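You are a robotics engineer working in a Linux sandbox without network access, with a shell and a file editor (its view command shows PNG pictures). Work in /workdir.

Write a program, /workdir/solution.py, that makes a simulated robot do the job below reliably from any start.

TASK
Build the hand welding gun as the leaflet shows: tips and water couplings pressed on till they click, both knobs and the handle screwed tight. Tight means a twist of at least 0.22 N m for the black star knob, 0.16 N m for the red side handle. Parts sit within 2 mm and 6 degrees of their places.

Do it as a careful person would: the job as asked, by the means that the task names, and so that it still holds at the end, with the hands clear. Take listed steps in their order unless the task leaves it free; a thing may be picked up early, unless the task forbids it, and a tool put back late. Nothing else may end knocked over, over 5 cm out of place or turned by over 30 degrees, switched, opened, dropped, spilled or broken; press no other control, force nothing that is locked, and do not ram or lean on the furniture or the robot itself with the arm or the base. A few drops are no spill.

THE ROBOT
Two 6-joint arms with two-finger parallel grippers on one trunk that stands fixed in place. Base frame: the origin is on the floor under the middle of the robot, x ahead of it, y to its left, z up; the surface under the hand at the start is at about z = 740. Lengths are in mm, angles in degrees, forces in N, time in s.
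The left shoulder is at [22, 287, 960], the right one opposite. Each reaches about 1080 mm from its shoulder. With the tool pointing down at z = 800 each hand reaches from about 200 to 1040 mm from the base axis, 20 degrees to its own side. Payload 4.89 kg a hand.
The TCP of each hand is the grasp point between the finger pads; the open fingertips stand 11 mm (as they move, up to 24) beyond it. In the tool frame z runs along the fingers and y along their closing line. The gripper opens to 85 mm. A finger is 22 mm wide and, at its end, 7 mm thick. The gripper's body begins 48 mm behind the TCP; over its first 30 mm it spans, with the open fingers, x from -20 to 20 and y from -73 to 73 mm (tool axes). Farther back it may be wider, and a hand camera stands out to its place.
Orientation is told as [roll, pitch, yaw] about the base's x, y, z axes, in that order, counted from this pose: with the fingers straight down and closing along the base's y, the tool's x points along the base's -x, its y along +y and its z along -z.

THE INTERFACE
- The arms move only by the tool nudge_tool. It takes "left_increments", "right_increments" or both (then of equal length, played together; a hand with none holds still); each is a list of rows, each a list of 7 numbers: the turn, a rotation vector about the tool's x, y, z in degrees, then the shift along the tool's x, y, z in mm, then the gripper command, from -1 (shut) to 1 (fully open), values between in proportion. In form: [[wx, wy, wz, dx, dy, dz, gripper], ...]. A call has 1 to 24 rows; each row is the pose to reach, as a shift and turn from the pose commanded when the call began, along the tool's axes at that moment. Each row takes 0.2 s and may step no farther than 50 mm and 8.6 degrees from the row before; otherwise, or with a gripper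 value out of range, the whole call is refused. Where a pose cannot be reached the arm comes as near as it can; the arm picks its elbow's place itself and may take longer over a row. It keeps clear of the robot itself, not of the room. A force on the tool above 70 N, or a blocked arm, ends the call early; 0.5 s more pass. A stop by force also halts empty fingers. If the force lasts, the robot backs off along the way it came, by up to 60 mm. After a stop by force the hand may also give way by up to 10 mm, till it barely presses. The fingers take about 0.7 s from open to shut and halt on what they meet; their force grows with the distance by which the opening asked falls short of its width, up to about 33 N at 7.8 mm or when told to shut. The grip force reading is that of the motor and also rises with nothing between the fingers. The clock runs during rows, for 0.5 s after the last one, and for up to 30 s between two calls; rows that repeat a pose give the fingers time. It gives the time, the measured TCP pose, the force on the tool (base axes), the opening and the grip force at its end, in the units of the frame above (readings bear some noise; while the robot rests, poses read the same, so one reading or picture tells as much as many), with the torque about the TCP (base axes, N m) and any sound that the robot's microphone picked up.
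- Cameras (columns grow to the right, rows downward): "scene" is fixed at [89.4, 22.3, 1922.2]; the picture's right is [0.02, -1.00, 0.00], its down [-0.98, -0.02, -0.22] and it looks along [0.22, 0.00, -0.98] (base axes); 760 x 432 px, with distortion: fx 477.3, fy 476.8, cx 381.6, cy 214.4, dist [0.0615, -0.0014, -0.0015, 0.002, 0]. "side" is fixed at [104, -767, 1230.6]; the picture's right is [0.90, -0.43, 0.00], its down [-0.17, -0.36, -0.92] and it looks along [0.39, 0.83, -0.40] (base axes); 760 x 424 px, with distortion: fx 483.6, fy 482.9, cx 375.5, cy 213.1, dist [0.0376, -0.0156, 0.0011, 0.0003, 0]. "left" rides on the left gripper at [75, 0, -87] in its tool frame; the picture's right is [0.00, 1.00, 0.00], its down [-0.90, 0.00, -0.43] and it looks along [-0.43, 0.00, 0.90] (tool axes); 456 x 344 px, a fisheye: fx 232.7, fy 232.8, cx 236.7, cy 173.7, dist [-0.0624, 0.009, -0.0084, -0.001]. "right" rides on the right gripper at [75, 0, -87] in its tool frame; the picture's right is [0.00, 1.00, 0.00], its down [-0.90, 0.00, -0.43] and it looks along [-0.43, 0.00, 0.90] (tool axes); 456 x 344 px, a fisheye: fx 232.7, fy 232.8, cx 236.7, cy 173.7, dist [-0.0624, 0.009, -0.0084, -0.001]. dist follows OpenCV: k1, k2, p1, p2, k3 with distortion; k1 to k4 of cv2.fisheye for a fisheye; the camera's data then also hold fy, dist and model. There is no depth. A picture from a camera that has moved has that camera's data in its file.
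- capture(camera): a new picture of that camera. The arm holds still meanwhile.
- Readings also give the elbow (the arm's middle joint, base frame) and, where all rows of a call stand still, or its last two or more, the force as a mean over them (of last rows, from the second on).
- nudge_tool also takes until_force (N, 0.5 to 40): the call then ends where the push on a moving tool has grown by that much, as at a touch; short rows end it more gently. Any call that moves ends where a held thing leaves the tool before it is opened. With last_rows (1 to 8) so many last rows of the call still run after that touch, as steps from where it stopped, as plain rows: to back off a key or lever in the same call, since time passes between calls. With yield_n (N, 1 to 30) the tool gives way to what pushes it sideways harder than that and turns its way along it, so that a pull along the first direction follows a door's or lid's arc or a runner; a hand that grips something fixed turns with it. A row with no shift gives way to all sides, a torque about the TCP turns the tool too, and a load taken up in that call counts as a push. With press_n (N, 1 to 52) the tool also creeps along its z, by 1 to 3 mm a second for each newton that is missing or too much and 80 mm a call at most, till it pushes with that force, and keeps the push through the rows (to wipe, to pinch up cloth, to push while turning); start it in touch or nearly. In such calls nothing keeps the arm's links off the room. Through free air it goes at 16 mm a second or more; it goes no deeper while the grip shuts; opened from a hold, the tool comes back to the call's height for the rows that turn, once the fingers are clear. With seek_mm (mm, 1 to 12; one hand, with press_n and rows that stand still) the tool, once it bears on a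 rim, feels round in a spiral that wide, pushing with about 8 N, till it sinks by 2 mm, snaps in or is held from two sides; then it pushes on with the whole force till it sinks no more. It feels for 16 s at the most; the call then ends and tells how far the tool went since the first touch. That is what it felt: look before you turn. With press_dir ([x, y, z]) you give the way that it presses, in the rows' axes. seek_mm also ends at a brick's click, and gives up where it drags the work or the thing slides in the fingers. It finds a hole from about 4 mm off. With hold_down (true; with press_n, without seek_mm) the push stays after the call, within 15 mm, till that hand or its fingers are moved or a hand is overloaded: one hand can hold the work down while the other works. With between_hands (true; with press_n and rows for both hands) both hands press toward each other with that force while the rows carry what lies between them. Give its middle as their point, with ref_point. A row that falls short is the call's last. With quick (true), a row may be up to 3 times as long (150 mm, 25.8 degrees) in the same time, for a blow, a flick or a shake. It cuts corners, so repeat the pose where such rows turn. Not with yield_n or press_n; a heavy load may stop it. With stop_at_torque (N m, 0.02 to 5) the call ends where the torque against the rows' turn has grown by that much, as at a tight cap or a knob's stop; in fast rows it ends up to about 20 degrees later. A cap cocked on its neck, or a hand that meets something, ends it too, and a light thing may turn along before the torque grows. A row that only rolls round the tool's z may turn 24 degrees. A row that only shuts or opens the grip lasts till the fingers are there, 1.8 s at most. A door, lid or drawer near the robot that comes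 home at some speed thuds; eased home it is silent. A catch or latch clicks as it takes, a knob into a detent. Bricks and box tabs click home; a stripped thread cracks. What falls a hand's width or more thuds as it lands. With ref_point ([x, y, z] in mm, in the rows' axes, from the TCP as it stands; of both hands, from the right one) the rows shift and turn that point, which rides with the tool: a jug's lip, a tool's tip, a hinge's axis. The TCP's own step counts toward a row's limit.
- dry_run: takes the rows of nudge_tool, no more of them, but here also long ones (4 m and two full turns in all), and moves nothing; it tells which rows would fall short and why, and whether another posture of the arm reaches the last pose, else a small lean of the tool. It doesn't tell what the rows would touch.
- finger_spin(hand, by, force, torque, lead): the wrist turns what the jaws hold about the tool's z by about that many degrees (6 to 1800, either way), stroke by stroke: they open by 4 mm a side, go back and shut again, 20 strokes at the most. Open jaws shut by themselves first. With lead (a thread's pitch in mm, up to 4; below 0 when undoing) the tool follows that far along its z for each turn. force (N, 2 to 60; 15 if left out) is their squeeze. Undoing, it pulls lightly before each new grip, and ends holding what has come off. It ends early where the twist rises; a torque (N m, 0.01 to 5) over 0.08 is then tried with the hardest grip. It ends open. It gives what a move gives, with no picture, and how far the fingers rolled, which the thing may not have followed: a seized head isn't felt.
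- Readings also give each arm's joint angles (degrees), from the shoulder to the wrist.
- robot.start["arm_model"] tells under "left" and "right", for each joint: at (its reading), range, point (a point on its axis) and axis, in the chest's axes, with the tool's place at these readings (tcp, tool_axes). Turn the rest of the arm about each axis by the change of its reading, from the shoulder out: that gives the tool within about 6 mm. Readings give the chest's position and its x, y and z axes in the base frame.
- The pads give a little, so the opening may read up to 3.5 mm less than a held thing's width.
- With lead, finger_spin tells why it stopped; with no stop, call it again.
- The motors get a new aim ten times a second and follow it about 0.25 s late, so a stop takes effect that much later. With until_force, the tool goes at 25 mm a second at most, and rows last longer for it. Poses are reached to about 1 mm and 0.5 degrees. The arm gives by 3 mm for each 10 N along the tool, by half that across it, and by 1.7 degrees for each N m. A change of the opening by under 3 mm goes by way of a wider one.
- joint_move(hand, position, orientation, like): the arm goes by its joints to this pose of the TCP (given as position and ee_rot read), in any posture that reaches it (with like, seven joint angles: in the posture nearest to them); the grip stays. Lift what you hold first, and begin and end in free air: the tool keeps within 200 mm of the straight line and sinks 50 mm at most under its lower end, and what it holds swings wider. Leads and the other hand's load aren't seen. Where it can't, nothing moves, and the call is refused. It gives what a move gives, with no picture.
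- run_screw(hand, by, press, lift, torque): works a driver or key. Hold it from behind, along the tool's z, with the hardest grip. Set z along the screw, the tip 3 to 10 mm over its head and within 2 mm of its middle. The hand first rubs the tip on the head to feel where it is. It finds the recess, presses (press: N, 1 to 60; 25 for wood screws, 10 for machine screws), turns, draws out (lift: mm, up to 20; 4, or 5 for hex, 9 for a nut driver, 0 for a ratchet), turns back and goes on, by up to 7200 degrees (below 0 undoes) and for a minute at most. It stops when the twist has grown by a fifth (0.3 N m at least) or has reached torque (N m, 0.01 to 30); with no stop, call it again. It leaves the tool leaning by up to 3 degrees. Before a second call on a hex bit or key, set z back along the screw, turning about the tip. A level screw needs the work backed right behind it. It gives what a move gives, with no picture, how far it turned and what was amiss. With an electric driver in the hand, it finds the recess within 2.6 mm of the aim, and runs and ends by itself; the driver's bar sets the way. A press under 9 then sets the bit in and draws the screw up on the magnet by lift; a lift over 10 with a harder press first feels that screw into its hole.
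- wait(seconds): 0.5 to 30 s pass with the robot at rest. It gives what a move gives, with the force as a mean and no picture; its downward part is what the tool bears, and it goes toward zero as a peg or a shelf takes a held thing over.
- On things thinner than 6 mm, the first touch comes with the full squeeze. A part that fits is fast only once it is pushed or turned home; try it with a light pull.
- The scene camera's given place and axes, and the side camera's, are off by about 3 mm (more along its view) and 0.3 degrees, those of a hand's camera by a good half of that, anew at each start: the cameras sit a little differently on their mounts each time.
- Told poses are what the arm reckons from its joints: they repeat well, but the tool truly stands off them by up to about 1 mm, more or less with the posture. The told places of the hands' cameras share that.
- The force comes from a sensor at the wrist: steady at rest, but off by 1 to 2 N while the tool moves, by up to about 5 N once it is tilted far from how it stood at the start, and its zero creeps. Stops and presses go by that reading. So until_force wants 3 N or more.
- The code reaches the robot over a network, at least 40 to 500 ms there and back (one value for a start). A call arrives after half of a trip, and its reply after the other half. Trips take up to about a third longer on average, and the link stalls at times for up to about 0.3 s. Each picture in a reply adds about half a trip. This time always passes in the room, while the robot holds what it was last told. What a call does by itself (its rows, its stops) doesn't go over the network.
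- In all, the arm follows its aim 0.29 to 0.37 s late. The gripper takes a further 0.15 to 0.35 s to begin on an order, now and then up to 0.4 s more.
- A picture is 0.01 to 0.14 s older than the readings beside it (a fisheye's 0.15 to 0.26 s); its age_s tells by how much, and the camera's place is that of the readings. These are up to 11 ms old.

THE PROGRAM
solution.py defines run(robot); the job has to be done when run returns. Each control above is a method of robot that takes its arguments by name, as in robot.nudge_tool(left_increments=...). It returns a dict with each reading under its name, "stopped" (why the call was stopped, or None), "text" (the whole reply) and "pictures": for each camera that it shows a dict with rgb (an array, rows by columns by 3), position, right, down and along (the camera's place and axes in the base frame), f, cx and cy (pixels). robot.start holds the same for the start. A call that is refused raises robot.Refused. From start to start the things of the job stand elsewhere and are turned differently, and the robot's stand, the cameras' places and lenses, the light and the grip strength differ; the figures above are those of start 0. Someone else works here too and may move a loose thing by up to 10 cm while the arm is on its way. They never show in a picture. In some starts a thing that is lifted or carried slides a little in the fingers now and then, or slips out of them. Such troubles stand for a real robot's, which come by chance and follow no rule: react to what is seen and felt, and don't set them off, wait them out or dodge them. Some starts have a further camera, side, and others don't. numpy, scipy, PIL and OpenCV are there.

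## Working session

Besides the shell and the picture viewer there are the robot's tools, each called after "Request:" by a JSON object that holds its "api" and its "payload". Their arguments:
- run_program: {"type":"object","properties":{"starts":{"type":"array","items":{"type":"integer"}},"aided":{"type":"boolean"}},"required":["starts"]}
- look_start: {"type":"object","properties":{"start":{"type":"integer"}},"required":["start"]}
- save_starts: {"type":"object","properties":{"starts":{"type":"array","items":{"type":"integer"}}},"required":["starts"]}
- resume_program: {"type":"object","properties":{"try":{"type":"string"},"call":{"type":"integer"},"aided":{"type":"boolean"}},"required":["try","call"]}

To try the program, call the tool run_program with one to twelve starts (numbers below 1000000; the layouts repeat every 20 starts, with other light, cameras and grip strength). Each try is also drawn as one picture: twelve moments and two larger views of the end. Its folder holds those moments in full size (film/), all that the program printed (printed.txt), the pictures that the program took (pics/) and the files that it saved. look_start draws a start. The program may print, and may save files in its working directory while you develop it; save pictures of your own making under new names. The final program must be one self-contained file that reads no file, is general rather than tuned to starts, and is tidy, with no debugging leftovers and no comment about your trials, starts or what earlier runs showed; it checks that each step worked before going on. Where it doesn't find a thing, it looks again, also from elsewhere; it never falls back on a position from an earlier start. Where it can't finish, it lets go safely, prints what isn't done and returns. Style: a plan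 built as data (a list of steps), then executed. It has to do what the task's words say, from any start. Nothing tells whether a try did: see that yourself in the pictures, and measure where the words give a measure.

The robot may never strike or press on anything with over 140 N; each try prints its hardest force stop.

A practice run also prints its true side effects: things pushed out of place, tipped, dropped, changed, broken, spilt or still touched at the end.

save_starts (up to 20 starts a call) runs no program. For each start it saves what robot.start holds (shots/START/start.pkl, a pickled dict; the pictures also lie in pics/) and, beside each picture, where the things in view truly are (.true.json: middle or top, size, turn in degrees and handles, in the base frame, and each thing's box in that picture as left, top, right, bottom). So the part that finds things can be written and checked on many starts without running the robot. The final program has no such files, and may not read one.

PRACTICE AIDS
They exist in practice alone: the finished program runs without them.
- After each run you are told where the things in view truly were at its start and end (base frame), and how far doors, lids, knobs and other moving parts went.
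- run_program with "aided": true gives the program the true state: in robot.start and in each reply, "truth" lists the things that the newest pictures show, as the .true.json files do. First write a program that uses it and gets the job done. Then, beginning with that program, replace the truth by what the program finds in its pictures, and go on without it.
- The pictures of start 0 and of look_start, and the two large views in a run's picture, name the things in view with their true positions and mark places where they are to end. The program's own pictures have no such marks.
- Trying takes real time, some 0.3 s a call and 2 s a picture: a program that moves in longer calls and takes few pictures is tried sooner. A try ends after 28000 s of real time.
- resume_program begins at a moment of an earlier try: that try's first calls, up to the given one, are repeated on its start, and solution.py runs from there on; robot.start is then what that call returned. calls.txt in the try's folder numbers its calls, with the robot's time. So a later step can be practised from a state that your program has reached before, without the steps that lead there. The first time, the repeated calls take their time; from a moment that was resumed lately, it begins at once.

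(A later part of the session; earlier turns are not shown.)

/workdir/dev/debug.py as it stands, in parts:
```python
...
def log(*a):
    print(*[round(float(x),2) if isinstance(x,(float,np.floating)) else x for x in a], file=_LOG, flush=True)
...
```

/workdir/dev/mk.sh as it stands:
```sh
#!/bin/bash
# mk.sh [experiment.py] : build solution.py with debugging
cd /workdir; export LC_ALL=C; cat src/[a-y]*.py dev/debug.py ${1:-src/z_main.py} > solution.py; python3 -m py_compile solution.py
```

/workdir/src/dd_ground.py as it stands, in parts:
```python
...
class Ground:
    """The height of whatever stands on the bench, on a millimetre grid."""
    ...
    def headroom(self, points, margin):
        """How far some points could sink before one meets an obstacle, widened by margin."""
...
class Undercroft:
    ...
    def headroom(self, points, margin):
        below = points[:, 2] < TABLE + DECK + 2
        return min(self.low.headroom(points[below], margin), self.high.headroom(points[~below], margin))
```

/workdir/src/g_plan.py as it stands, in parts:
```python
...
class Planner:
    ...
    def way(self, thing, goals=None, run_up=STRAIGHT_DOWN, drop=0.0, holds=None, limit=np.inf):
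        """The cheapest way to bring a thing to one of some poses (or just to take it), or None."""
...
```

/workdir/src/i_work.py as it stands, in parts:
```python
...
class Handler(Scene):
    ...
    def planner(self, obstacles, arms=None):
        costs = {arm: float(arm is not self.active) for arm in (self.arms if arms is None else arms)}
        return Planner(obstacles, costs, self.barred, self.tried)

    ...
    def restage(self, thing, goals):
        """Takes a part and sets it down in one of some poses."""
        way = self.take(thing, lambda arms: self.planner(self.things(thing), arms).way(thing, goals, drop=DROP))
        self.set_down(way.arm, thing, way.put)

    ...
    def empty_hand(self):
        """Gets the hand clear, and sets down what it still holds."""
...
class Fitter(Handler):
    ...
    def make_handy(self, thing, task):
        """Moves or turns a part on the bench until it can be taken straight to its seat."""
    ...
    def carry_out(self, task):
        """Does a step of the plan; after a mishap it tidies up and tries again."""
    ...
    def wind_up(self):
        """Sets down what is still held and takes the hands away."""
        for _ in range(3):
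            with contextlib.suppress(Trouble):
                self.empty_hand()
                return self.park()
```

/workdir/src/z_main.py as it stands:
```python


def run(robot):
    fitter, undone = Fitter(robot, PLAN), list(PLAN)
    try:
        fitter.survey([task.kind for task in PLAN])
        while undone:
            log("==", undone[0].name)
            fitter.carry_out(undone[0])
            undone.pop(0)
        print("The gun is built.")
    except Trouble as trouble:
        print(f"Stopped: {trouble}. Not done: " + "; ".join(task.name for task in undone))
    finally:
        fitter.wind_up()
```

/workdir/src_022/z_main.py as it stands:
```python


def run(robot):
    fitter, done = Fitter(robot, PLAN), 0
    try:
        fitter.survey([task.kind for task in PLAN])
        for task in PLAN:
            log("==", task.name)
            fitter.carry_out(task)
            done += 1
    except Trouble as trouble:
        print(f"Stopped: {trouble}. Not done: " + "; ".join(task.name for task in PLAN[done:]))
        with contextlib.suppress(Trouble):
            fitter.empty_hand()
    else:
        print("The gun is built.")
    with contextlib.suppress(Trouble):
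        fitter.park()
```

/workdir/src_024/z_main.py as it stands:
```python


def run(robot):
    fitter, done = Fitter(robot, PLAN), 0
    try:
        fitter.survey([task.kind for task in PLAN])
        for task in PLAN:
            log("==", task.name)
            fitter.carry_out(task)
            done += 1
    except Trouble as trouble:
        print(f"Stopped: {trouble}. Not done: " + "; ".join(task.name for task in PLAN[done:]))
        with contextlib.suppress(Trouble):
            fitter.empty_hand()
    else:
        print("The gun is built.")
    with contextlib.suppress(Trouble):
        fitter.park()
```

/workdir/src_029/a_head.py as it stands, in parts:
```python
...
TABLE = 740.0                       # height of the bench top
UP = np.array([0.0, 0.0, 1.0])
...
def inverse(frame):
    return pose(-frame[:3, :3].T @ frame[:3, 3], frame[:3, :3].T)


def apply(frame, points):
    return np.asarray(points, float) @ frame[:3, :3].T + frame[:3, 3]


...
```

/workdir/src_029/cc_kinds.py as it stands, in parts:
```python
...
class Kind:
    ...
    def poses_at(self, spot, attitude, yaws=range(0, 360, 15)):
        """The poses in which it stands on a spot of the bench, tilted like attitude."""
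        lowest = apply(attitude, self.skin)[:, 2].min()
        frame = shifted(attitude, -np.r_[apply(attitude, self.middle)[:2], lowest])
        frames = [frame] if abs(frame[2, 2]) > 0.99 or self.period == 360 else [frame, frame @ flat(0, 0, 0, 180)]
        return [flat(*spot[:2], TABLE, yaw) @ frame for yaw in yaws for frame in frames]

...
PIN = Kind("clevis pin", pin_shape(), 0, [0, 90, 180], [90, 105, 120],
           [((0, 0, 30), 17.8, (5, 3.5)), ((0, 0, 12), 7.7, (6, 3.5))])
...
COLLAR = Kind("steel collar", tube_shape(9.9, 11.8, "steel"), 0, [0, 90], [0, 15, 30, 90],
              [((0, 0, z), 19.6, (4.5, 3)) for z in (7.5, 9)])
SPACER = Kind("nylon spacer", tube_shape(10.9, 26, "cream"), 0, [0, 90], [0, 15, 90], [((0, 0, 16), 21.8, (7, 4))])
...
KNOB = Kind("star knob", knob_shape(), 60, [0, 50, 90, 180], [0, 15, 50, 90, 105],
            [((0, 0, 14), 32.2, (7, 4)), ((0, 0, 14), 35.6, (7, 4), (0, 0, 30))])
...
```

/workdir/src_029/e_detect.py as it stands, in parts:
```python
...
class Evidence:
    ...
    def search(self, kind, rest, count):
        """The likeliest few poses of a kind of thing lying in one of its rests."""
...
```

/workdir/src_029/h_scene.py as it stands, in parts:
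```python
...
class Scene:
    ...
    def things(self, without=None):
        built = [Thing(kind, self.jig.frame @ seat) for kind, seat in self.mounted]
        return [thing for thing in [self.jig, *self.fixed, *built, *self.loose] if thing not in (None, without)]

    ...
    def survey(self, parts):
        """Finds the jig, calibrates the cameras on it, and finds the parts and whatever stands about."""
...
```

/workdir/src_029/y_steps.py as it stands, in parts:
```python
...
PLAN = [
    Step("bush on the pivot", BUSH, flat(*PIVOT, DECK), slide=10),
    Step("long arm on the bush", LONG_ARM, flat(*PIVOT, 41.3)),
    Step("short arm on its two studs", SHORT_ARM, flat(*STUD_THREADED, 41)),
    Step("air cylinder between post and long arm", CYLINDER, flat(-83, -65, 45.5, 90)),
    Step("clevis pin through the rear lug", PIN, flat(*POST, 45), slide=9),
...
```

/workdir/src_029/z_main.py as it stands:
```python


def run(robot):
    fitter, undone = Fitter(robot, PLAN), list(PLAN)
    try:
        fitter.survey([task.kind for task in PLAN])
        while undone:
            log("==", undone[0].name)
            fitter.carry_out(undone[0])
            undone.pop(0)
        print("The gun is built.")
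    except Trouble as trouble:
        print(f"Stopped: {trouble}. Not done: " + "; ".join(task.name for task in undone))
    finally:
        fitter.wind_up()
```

View /workdir/runs/029_start124/film.png

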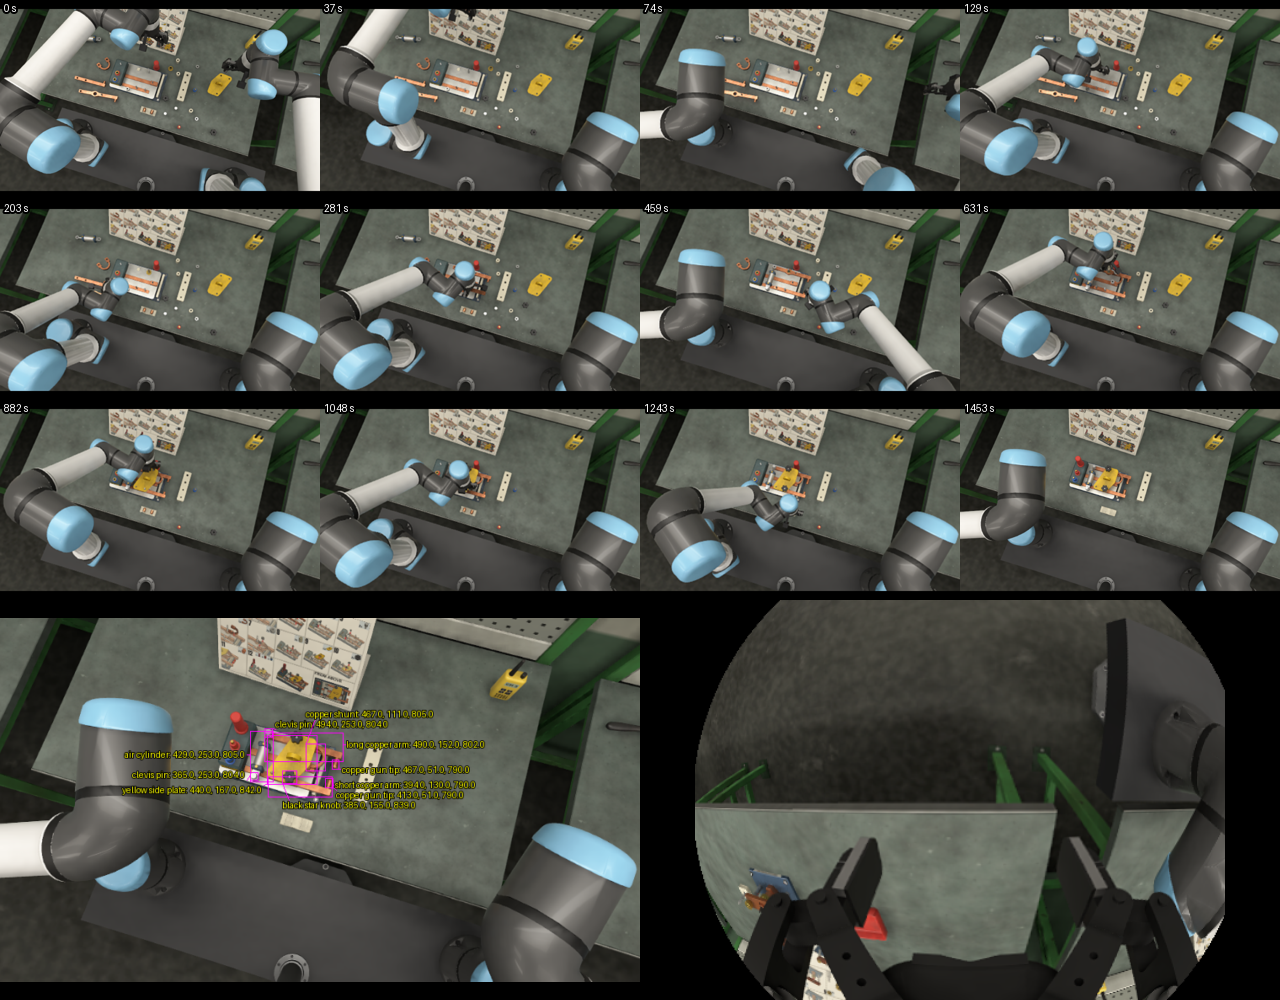

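```bash
cd /workdir/dev; cat > e12.py <<'EOF'
def run(robot):
    fitter=Fitter(robot,PLAN)
    fitter.survey([task.kind for task in PLAN])
    G=fitter.jig.frame
    if abs(G[0,3]-745)<10 and abs(G[1,3]-220)<10:
        for task in PLAN[:10]:
            log("==",task.name); fitter.carry_out(task)
        print('first ten done'); return fitter.wind_up()
    rng=np.random.default_rng(int(abs(robot.start['left_position'][0]*10)))
    kinds=[(COLLAR,7),(SPACER,9),(KNOB,13),(COLLAR,7),(PIN,4)]
    placed=[]
    for y in (-105,-5):
        for _ in range(30):
            kind,n=kinds[rng.integers(len(kinds))]
            spot=apply(G,(108+kind.radius+rng.uniform(11,15),y+rng.uniform(-8,8),0))
            thing=next(t for t in fitter.loose if t.kind is kind and t not in [p for p,_ in placed])
            goals=kind.poses_at(spot,kind.rests[0])
            if Ground(fitter.things(thing)).headroom(apply(goals[0],kind.skin)*(1,1,0)+TABLE*UP,6)>=0 and fitter.planner(fitter.things(thing)).way(thing,goals,drop=1):
                log('== placing',kind.name,apply(inverse(G),spot))
                try: fitter.restage(thing,goals); placed.append((thing,n))
                except Trouble as e: log('TROUBLE',e); fitter.empty_hand()
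                break
    fitter.uncover=lambda *a:None
    for task in PLAN[:3]:
        log("==",task.name); fitter.carry_out(task)
    for thing,n in placed:
        log('== freeing',thing.kind.name)
        print(thing.kind.name,apply(inverse(G),thing.middle).round(),end=' -> ')
        for _ in range(3):
            try:
                if thing not in fitter.loose: fitter.lost=None; thing=fitter.search(thing.kind,thing.middle)
                fitter.make_handy(thing,PLAN[n]); print('freed',apply(inverse(G),thing.middle).round()); break
            except Trouble as e: log('TROUBLE',e); print(e,end='; '); fitter.empty_hand()
    fitter.wind_up()
EOF
./mk.sh dev/e12.py
```

```text
(no output)
```

```bash
cd /workdir; ls; ls dev; cat dev/e12.py; cat dev/mk.sh; wc -l solution.py src/*.py
```

```text
__pycache__
dev
m0.png
m1.png
pics
runs
shots
solution.py
src
src_017
src_020
src_022
src_024
src_029
start0
t.png
t2.png
t3.png
all.py
base.py
cam.py
cover.py
data.py
debug.py
docstring.txt
e1.py
e10.py
e11.py
e12.py
e2.py
e3.py
e4.py
e5.py
e6.py
e7.py
e8.py
e9.py
ed.py
fake.py
final.py
fitjig.py
fitjig2.py
fitjig3.py
fitp2.py
fitp3.py
fitp4.py
fitparts.py
fw.py
fw2.py
jigpar.pkl
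jigpar2.pkl
knobG.pkl
leaf.py
lg.sh
lib.py
m36.txt
m40.txt
m44.txt
m47.txt
mem.log
mk.sh
mock.py
mont.py
o.txt
p1.py
p2.py
reach2.py
reach2q.pkl
rr.py
rs.py
sheet.py
side1.py
stress.py
surv.py
sv.py
t1.py
t10.out
t10.py
t11.py
t12.py
t13.py
t14.py
t15.py
t16.py
t17.py
t18.py
t19.py
t2.py
t20.py
t21.py
t22.py
t23.py
t24.py
t25.old
t25.out
t25.py
t26.py
t27.py
t28.py
t29.py
t3.py
t30.py
t31.py
t32.py
t33.py
t34.py
t35.py
t36.py
t37.py
t38.py
t39.py
t4.py
t40.py
t41.py
t42.py
t43.py
t44.py
t45.py
t46.py
t47.py
t48.py
t49.py
t5.py
t50.py
t51.py
t52.py
t53.py
t6.py
t60.py
t61.py
t62.py
t63.py
t64.py
t65.py
t66.py
t67.py
t68.py
t7.py
t8.py
t9.py
truth.py
views0.pkl
worlds.pkl
worlds_old.pkl
def run(robot):
    fitter=Fitter(robot,PLAN)
    fitter.survey([task.kind for task in PLAN])
    G=fitter.jig.frame
    if abs(G[0,3]-745)<10 and abs(G[1,3]-220)<10:
        for task in PLAN[:10]:
            log("==",task.name); fitter.carry_out(task)
        print('first ten done'); return fitter.wind_up()
    rng=np.random.default_rng(int(abs(robot.start['left_position'][0]*10)))
    kinds=[(COLLAR,7),(SPACER,9),(KNOB,13),(COLLAR,7),(PIN,4)]
    placed=[]
    for y in (-105,-5):
        for _ in range(30):
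            kind,n=kinds[rng.integers(len(kinds))]
            spot=apply(G,(108+kind.radius+rng.uniform(11,15),y+rng.uniform(-8,8),0))
            thing=next(t for t in fitter.loose if t.kind is kind and t not in [p for p,_ in placed])
            goals=kind.poses_at(spot,kind.rests[0])
            if Ground(fitter.things(thing)).headroom(apply(goals[0],kind.skin)*(1,1,0)+TABLE*UP,6)>=0 and fitter.planner(fitter.things(thing)).way(thing,goals,drop=1):
                log('== placing',kind.name,apply(inverse(G),spot))
                try: fitter.restage(thing,goals); placed.append((thing,n))
                except Trouble as e: log('TROUBLE',e); fitter.empty_hand()
                break
    fitter.uncover=lambda *a:None
    for task in PLAN[:3]:
        log("==",task.name); fitter.carry_out(task)
    for thing,n in placed:
        log('== freeing',thing.kind.name)
        print(thing.kind.name,apply(inverse(G),thing.middle).round(),end=' -> ')
        for _ in range(3):
            try:
                if thing not in fitter.loose: fitter.lost=None; thing=fitter.search(thing.kind,thing.middle)
                fitter.make_handy(thing,PLAN[n]); print('freed',apply(inverse(G),thing.middle).round()); break
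            except Trouble as e: log('TROUBLE',e); print(e,end='; '); fitter.empty_hand()
    fitter.wind_up()
#!/bin/bash
# mk.sh [experiment.py] : build solution.py with debugging
cd /workdir; export LC_ALL=C; cat src/[a-y]*.py dev/debug.py ${1:-src/z_main.py} > solution.py; python3 -m py_compile solution.py
  2134 solution.py
    69 src/a_head.py
   149 src/b_shape.py
   234 src/c_models.py
   109 src/cc_kinds.py
   124 src/d_vision.py
    46 src/dd_ground.py
   257 src/e_detect.py
   202 src/f_arm.py
   184 src/g_plan.py
   193 src/h_scene.py
   469 src/i_work.py
    31 src/y_steps.py
    15 src/z_main.py
  4216 total
```

Request:
{"api": "run_program", "payload": {"starts": [135,124,125,126,127,128]}}

```text
start 135: the program ran to its end; ended at 525 s after 287 calls; force stops 0; side effects: none; picture: runs/030_start135/film.png
truly, at the start (base frame, mm): flanged bush middle [655.0, -263.0, 750.0], turned -16.0 degrees; short copper arm middle [667.0, 617.0, 748.0], turned -114.0 degrees; long copper arm middle [567.0, 595.0, 760.0], turned -93.0 degrees; air cylinder middle [785.0, 661.0, 759.0], turned 153.0 degrees; clevis pin middle [605.0, -292.0, 758.0], turned -26.0 degrees; clevis pin middle [589.0, 204.0, 758.0], turned 77.0 degrees; copper shunt middle [918.0, 516.0, 747.0], turned 119.0 degrees; steel collar middle [609.0, -6.0, 746.0], turned -31.0 degrees; steel collar middle [546.0, 280.0, 746.0], turned 125.0 degrees; nylon spacer middle [810.0, 82.0, 753.0], turned -107.0 degrees; nylon spacer middle [857.0, -87.0, 753.0], turned 16.0 degrees; nylon spacer middle [628.0, -214.0, 753.0], turned -18.0 degrees; yellow side plate middle [754.0, -207.0, 758.0], turned -9.0 degrees; copper gun tip middle [535.0, 181.0, 756.0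], turned -90.0 degrees; copper gun tip middle [535.0, 137.0, 756.0], turned -90.0 degrees; black star knob middle [783.0, -60.0, 751.0], turned -178.0 degrees
truly, at the end (base frame, mm): flanged bush middle [745.0, 220.0, 786.0], turned 29.0 degrees; short copper arm middle [643.0, 180.0, 790.0], turned -90.0 degrees; long copper arm middle [740.0, 202.0, 802.0], turned -90.0 degrees; air cylinder middle [679.0, 303.0, 805.0], turned -90.0 degrees; clevis pin middle [744.0, 303.0, 804.0], turned 18.0 degrees; clevis pin middle [615.0, 303.0, 804.0], turned 78.0 degrees; copper shunt middle [716.0, 161.0, 805.0], turned -90.0 degrees; steel collar middle [745.0, 179.0, 818.0], turned -75.0 degrees; steel collar middle [688.0, 179.0, 818.0], turned 109.0 degrees; nylon spacer middle [745.0, 220.0, 811.0], turned -47.0 degrees; nylon spacer middle [857.0, -87.0, 753.0], turned 16.0 degrees; nylon spacer middle [628.0, -214.0, 753.0], turned -18.0 degrees; yellow side plate middle [754.0, -207.0, 758.0], turned -9.0 degrees; copper gun tip middle [535.0, 181.0, 756.0], turned -90.0 degrees; copper gun tip middle [535.0, 137.0, 756.0], turned -90.0 degrees; black star knob middle [783.0, -60.0, 751.0], turned -178.0 degrees
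first ten done

start 124: the program ran to its end; ended at 885 s after 454 calls; force stops 0; side effects: none; picture: runs/030_start124/film.png
truly, at the start (base frame, mm): flanged bush middle [565.0, 60.0, 750.0], turned 36.0 degrees; short copper arm middle [360.0, 482.0, 748.0], turned -88.0 degrees; long copper arm middle [288.0, 410.0, 760.0], turned -84.0 degrees; air cylinder middle [596.0, 580.0, 759.0], turned 13.0 degrees; clevis pin middle [343.0, -35.0, 758.0], turned -173.0 degrees; clevis pin middle [297.0, 13.0, 758.0], turned -78.0 degrees; copper shunt middle [472.0, 436.0, 747.0], turned -126.0 degrees; steel collar middle [621.0, -87.0, 746.0], turned 144.0 degrees; steel collar middle [323.0, -163.0, 746.0], turned 101.0 degrees; nylon spacer middle [356.0, -119.0, 753.0], turned 24.0 degrees; nylon spacer middle [542.0, 8.0, 753.0], turned -110.0 degrees; nylon spacer middle [620.0, 33.0, 753.0], turned -68.0 degrees; yellow side plate middle [553.0, -240.0, 758.0], turned 84.0 degrees; copper gun tip middle [285.0, 131.0, 756.0], turned -90.0 degrees; copper gun tip middle [285.0, 87.0, 756.0], turned -90.0 degrees; black star knob middle [277.0, -269.0, 751.0], turned -133.0 degrees
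truly, at the end (base frame, mm): flanged bush middle [495.0, 170.0, 786.0], turned 51.0 degrees; short copper arm middle [393.0, 130.0, 790.0], turned -90.0 degrees; long copper arm middle [489.0, 152.0, 802.0], turned -90.0 degrees; air cylinder middle [596.0, 580.0, 759.0], turned 13.0 degrees; clevis pin middle [343.0, -35.0, 758.0], turned -173.0 degrees; clevis pin middle [491.0, 39.0, 758.0], turned -70.0 degrees; copper shunt middle [472.0, 436.0, 747.0], turned -126.0 degrees; steel collar middle [621.0, -87.0, 746.0], turned 144.0 degrees; steel collar middle [323.0, -163.0, 746.0], turned 101.0 degrees; nylon spacer middle [356.0, -119.0, 753.0], turned 24.0 degrees; nylon spacer middle [542.0, 8.0, 753.0], turned -110.0 degrees; nylon spacer middle [620.0, 33.0, 753.0], turned -68.0 degrees; yellow side plate middle [553.0, -240.0, 758.0], turned 84.0 degrees; copper gun tip middle [285.0, 131.0, 756.0], turned -90.0 degrees; copper gun tip middle [285.0, 87.0, 756.0], turned -90.0 degrees; black star knob middle [277.0, -269.0, 751.0], turned -133.0 degrees
clevis pin [131.  -4.  18.] -> the clevis pin is not where it was; the clevis pin is nowhere to be seen; the clevis pin is nowhere to be seen;

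start 125: the program ran to its end; ended at 637 s after 266 calls; force stops 0; side effects: none; picture: runs/030_start125/film.png
truly, at the start (base frame, mm): flanged bush middle [587.0, -405.0, 750.0], turned 42.0 degrees; short copper arm middle [524.0, 424.0, 748.0], turned -68.0 degrees; long copper arm middle [383.0, 353.0, 760.0], turned -85.0 degrees; air cylinder middle [630.0, 366.0, 759.0], turned 171.0 degrees; clevis pin middle [459.0, -104.0, 758.0], turned 8.0 degrees; clevis pin middle [504.0, -89.0, 758.0], turned -166.0 degrees; copper shunt middle [771.0, 508.0, 747.0], turned -47.0 degrees; steel collar middle [483.0, -425.0, 746.0], turned -53.0 degrees; steel collar middle [382.0, -85.0, 746.0], turned 56.0 degrees; nylon spacer middle [424.0, -368.0, 753.0], turned 51.0 degrees; nylon spacer middle [740.0, -230.0, 753.0], turned 127.0 degrees; nylon spacer middle [665.0, -4.0, 753.0], turned 13.0 degrees; yellow side plate middle [535.0, -297.0, 758.0], turned -86.0 degrees; copper gun tip middle [385.0, 32.0, 756.0], turned -90.0 degrees; copper gun tip middle [385.0, -12.0, 756.0], turned -90.0 degrees; black star knob middle [392.0, -173.0, 751.0], turned 38.0 degrees
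truly, at the end (base frame, mm): flanged bush middle [595.0, 70.0, 786.0], turned 86.0 degrees; short copper arm middle [493.0, 30.0, 790.0], turned -90.0 degrees; long copper arm middle [590.0, 53.0, 802.0], turned -90.0 degrees; air cylinder middle [630.0, 366.0, 759.0], turned 171.0 degrees; clevis pin middle [377.0, -128.0, 749.0], turned -71.0 degrees; clevis pin middle [682.0, 69.0, 749.0], turned 15.0 degrees; copper shunt middle [771.0, 508.0, 747.0], turned -47.0 degrees; steel collar middle [583.0, -90.0, 746.0], turned -22.0 degrees; steel collar middle [494.0, -92.0, 746.0], turned 86.0 degrees; nylon spacer middle [424.0, -368.0, 753.0], turned 51.0 degrees; nylon spacer middle [740.0, -230.0, 753.0], turned 127.0 degrees; nylon spacer middle [665.0, -4.0, 753.0], turned 13.0 degrees; yellow side plate middle [535.0, -297.0, 758.0], turned -86.0 degrees; copper gun tip middle [385.0, 32.0, 756.0], turned -90.0 degrees; copper gun tip middle [385.0, -12.0, 756.0], turned -90.0 degrees; black star knob middle [392.0, -173.0, 751.0], turned 38.0 degrees
steel collar [ 132. -107.    6.] -> freed [ 162. -101.    6.]
steel collar [132.  -3.   6.] -> freed [160. -11.   6.]

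start 126: the program ran to its end; ended at 1158 s after 593 calls; force stops 0; side effects: none; picture: runs/030_start126/film.png
truly, at the start (base frame, mm): flanged bush middle [289.0, -260.0, 750.0], turned 6.0 degrees; short copper arm middle [389.0, 450.0, 748.0], turned -91.0 degrees; long copper arm middle [297.0, 477.0, 760.0], turned -86.0 degrees; air cylinder middle [478.0, 474.0, 759.0], turned 151.0 degrees; clevis pin middle [360.0, -217.0, 758.0], turned 143.0 degrees; clevis pin middle [582.0, -88.0, 758.0], turned 52.0 degrees; copper shunt middle [654.0, 447.0, 747.0], turned -167.0 degrees; steel collar middle [442.0, -73.0, 746.0], turned -15.0 degrees; steel collar middle [313.0, 232.0, 746.0], turned 122.0 degrees; nylon spacer middle [641.0, -132.0, 753.0], turned -163.0 degrees; nylon spacer middle [493.0, -77.0, 753.0], turned 31.0 degrees; nylon spacer middle [310.0, -199.0, 753.0], turned 11.0 degrees; yellow side plate middle [475.0, -273.0, 758.0], turned -90.0 degrees; copper gun tip middle [285.0, 31.0, 756.0], turned -90.0 degrees; copper gun tip middle [285.0, -13.0, 756.0], turned -90.0 degrees; black star knob middle [443.0, -401.0, 751.0], turned -38.0 degrees
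truly, at the end (base frame, mm): flanged bush middle [495.0, 70.0, 786.0], turned 38.0 degrees; short copper arm middle [394.0, 30.0, 790.0], turned -90.0 degrees; long copper arm middle [490.0, 52.0, 802.0], turned -90.0 degrees; air cylinder middle [478.0, 474.0, 759.0], turned 151.0 degrees; clevis pin middle [383.0, -61.0, 758.0], turned 158.0 degrees; clevis pin middle [582.0, -88.0, 758.0], turned 52.0 degrees; copper shunt middle [654.0, 447.0, 747.0], turned -167.0 degrees; steel collar middle [442.0, -73.0, 746.0], turned -15.0 degrees; steel collar middle [313.0, 232.0, 746.0], turned 122.0 degrees; nylon spacer middle [641.0, -132.0, 753.0], turned -163.0 degrees; nylon spacer middle [486.0, -92.0, 753.0], turned 45.0 degrees; nylon spacer middle [310.0, -199.0, 753.0], turned 11.0 degrees; yellow side plate middle [475.0, -273.0, 758.0], turned -90.0 degrees; copper gun tip middle [285.0, 31.0, 756.0], turned -90.0 degrees; copper gun tip middle [285.0, -13.0, 756.0], turned -90.0 degrees; black star knob middle [443.0, -401.0, 751.0], turned -38.0 degrees
clevis pin [ 130. -112.   18.] -> the clevis pin is not where it was; the clevis pin is nowhere to be seen; the clevis pin is nowhere to be seen; nylon spacer [131.  -8.  13.] -> freed [162.  -9.  13.]

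start 127: the program ran to its end; ended at 362 s after 178 calls; force stops 0; side effects: none; picture: runs/030_start127/film.png
truly, at the start (base frame, mm): flanged bush middle [335.0, -81.0, 750.0], turned -65.0 degrees; short copper arm middle [418.0, 564.0, 748.0], turned -91.0 degrees; long copper arm middle [333.0, 464.0, 760.0], turned -91.0 degrees; air cylinder middle [472.0, 541.0, 759.0], turned -180.0 degrees; clevis pin middle [622.0, 128.0, 758.0], turned -15.0 degrees; clevis pin middle [686.0, 188.0, 758.0], turned 121.0 degrees; copper shunt middle [618.0, 473.0, 747.0], turned -134.0 degrees; steel collar middle [307.0, 263.0, 746.0], turned 43.0 degrees; steel collar middle [386.0, -272.0, 746.0], turned 127.0 degrees; nylon spacer middle [359.0, -27.0, 753.0], turned 58.0 degrees; nylon spacer middle [643.0, 87.0, 753.0], turned -42.0 degrees; nylon spacer middle [353.0, 78.0, 753.0], turned 37.0 degrees; yellow side plate middle [710.0, -153.0, 758.0], turned 124.0 degrees; copper gun tip middle [335.0, 181.0, 756.0], turned -90.0 degrees; copper gun tip middle [335.0, 137.0, 756.0], turned -90.0 degrees; black star knob middle [457.0, -178.0, 751.0], turned -25.0 degrees
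truly, at the end (base frame, mm): flanged bush middle [545.0, 220.0, 787.0], turned -19.0 degrees; short copper arm middle [444.0, 180.0, 790.0], turned -90.0 degrees; long copper arm middle [539.0, 202.0, 802.0], turned -90.0 degrees; air cylinder middle [472.0, 541.0, 759.0], turned -180.0 degrees; clevis pin middle [622.0, 128.0, 758.0], turned -15.0 degrees; clevis pin middle [541.0, 58.0, 758.0], turned 121.0 degrees; copper shunt middle [618.0, 473.0, 747.0], turned -134.0 degrees; steel collar middle [307.0, 263.0, 746.0], turned 43.0 degrees; steel collar middle [386.0, -272.0, 746.0], turned 127.0 degrees; nylon spacer middle [359.0, -27.0, 753.0], turned 58.0 degrees; nylon spacer middle [643.0, 87.0, 753.0], turned -42.0 degrees; nylon spacer middle [353.0, 78.0, 753.0], turned 37.0 degrees; yellow side plate middle [710.0, -153.0, 758.0], turned 124.0 degrees; copper gun tip middle [335.0, 181.0, 756.0], turned -90.0 degrees; copper gun tip middle [335.0, 137.0, 756.0], turned -90.0 degrees; black star knob middle [457.0, -178.0, 751.0], turned -25.0 degrees
clevis pin [131.  -4.  18.] -> freed [162.  -5.  18.]

start 128: the program ran to its end; ended at 536 s after 269 calls; force stops 0; side effects: none; picture: runs/030_start128/film.png
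truly, at the start (base frame, mm): flanged bush middle [399.0, 70.0, 750.0], turned 111.0 degrees; short copper arm middle [420.0, 574.0, 748.0], turned -76.0 degrees; long copper arm middle [335.0, 513.0, 760.0], turned -92.0 degrees; air cylinder middle [548.0, 532.0, 759.0], turned -178.0 degrees; clevis pin middle [608.0, 186.0, 758.0], turned 81.0 degrees; clevis pin middle [321.0, 54.0, 758.0], turned -155.0 degrees; copper shunt middle [654.0, 626.0, 747.0], turned -173.0 degrees; steel collar middle [376.0, 347.0, 746.0], turned 177.0 degrees; steel collar middle [375.0, -206.0, 746.0], turned 2.0 degrees; nylon spacer middle [273.0, 26.0, 753.0], turned 179.0 degrees; nylon spacer middle [480.0, 77.0, 753.0], turned -75.0 degrees; nylon spacer middle [380.0, -123.0, 753.0], turned -103.0 degrees; yellow side plate middle [527.0, -124.0, 758.0], turned 97.0 degrees; copper gun tip middle [335.0, 181.0, 756.0], turned -90.0 degrees; copper gun tip middle [335.0, 137.0, 756.0], turned -90.0 degrees; black star knob middle [388.0, -65.0, 751.0], turned -98.0 degrees
truly, at the end (base frame, mm): flanged bush middle [545.0, 220.0, 787.0], turned 160.0 degrees; short copper arm middle [443.0, 180.0, 790.0], turned -90.0 degrees; long copper arm middle [540.0, 202.0, 802.0], turned -90.0 degrees; air cylinder middle [548.0, 532.0, 759.0], turned -178.0 degrees; clevis pin middle [608.0, 186.0, 758.0], turned 81.0 degrees; clevis pin middle [321.0, 54.0, 758.0], turned -155.0 degrees; copper shunt middle [654.0, 626.0, 747.0], turned -173.0 degrees; steel collar middle [533.0, 61.0, 746.0], turned 117.0 degrees; steel collar middle [441.0, 58.0, 746.0], turned 77.0 degrees; nylon spacer middle [273.0, 26.0, 753.0], turned 179.0 degrees; nylon spacer middle [480.0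, 77.0, 753.0], turned -75.0 degrees; nylon spacer middle [380.0, -123.0, 753.0], turned -103.0 degrees; yellow side plate middle [527.0, -124.0, 758.0], turned 97.0 degrees; copper gun tip middle [335.0, 181.0, 756.0], turned -90.0 degrees; copper gun tip middle [335.0, 137.0, 756.0], turned -90.0 degrees; black star knob middle [388.0, -65.0, 751.0], turned -98.0 degrees
steel collar [ 132. -104.    5.] -> freed [ 163. -103.    5.]
steel collar [131.  -5.   5.] -> freed [160. -11.   5.]
```

```bash
cd /workdir/runs; for s in 125 124; do echo "#### $s"; cut -c1-170 030_start$s/log.txt | grep -n -E "==|TROUBLE|dragging|slip|search|lost" | head -50; done
```

```text
#### 125
115:== placing steel collar [ 132.14 -106.88    0.  ]
138:== placing steel collar [130.72  -3.91   0.  ]
163:== bush on the pivot
192:== long arm on the bush
221:== short arm on its two studs
255:== freeing steel collar
295:dragging [  7.76 -28.98   0.  ] True
301:== freeing steel collar
336:dragging [ -7.76 -28.98   0.  ] True
#### 124
99:== placing clevis pin [130.68  -3.91   0.  ]
122:== bush on the pivot
151:== long arm on the bush
182:== short arm on its two studs
193:TROUBLE the short arm is not between the fingers
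235:== freeing clevis pin
252:TROUBLE the clevis pin is not where it was
387:TROUBLE the clevis pin is nowhere to be seen
517:TROUBLE the clevis pin is nowhere to be seen
```

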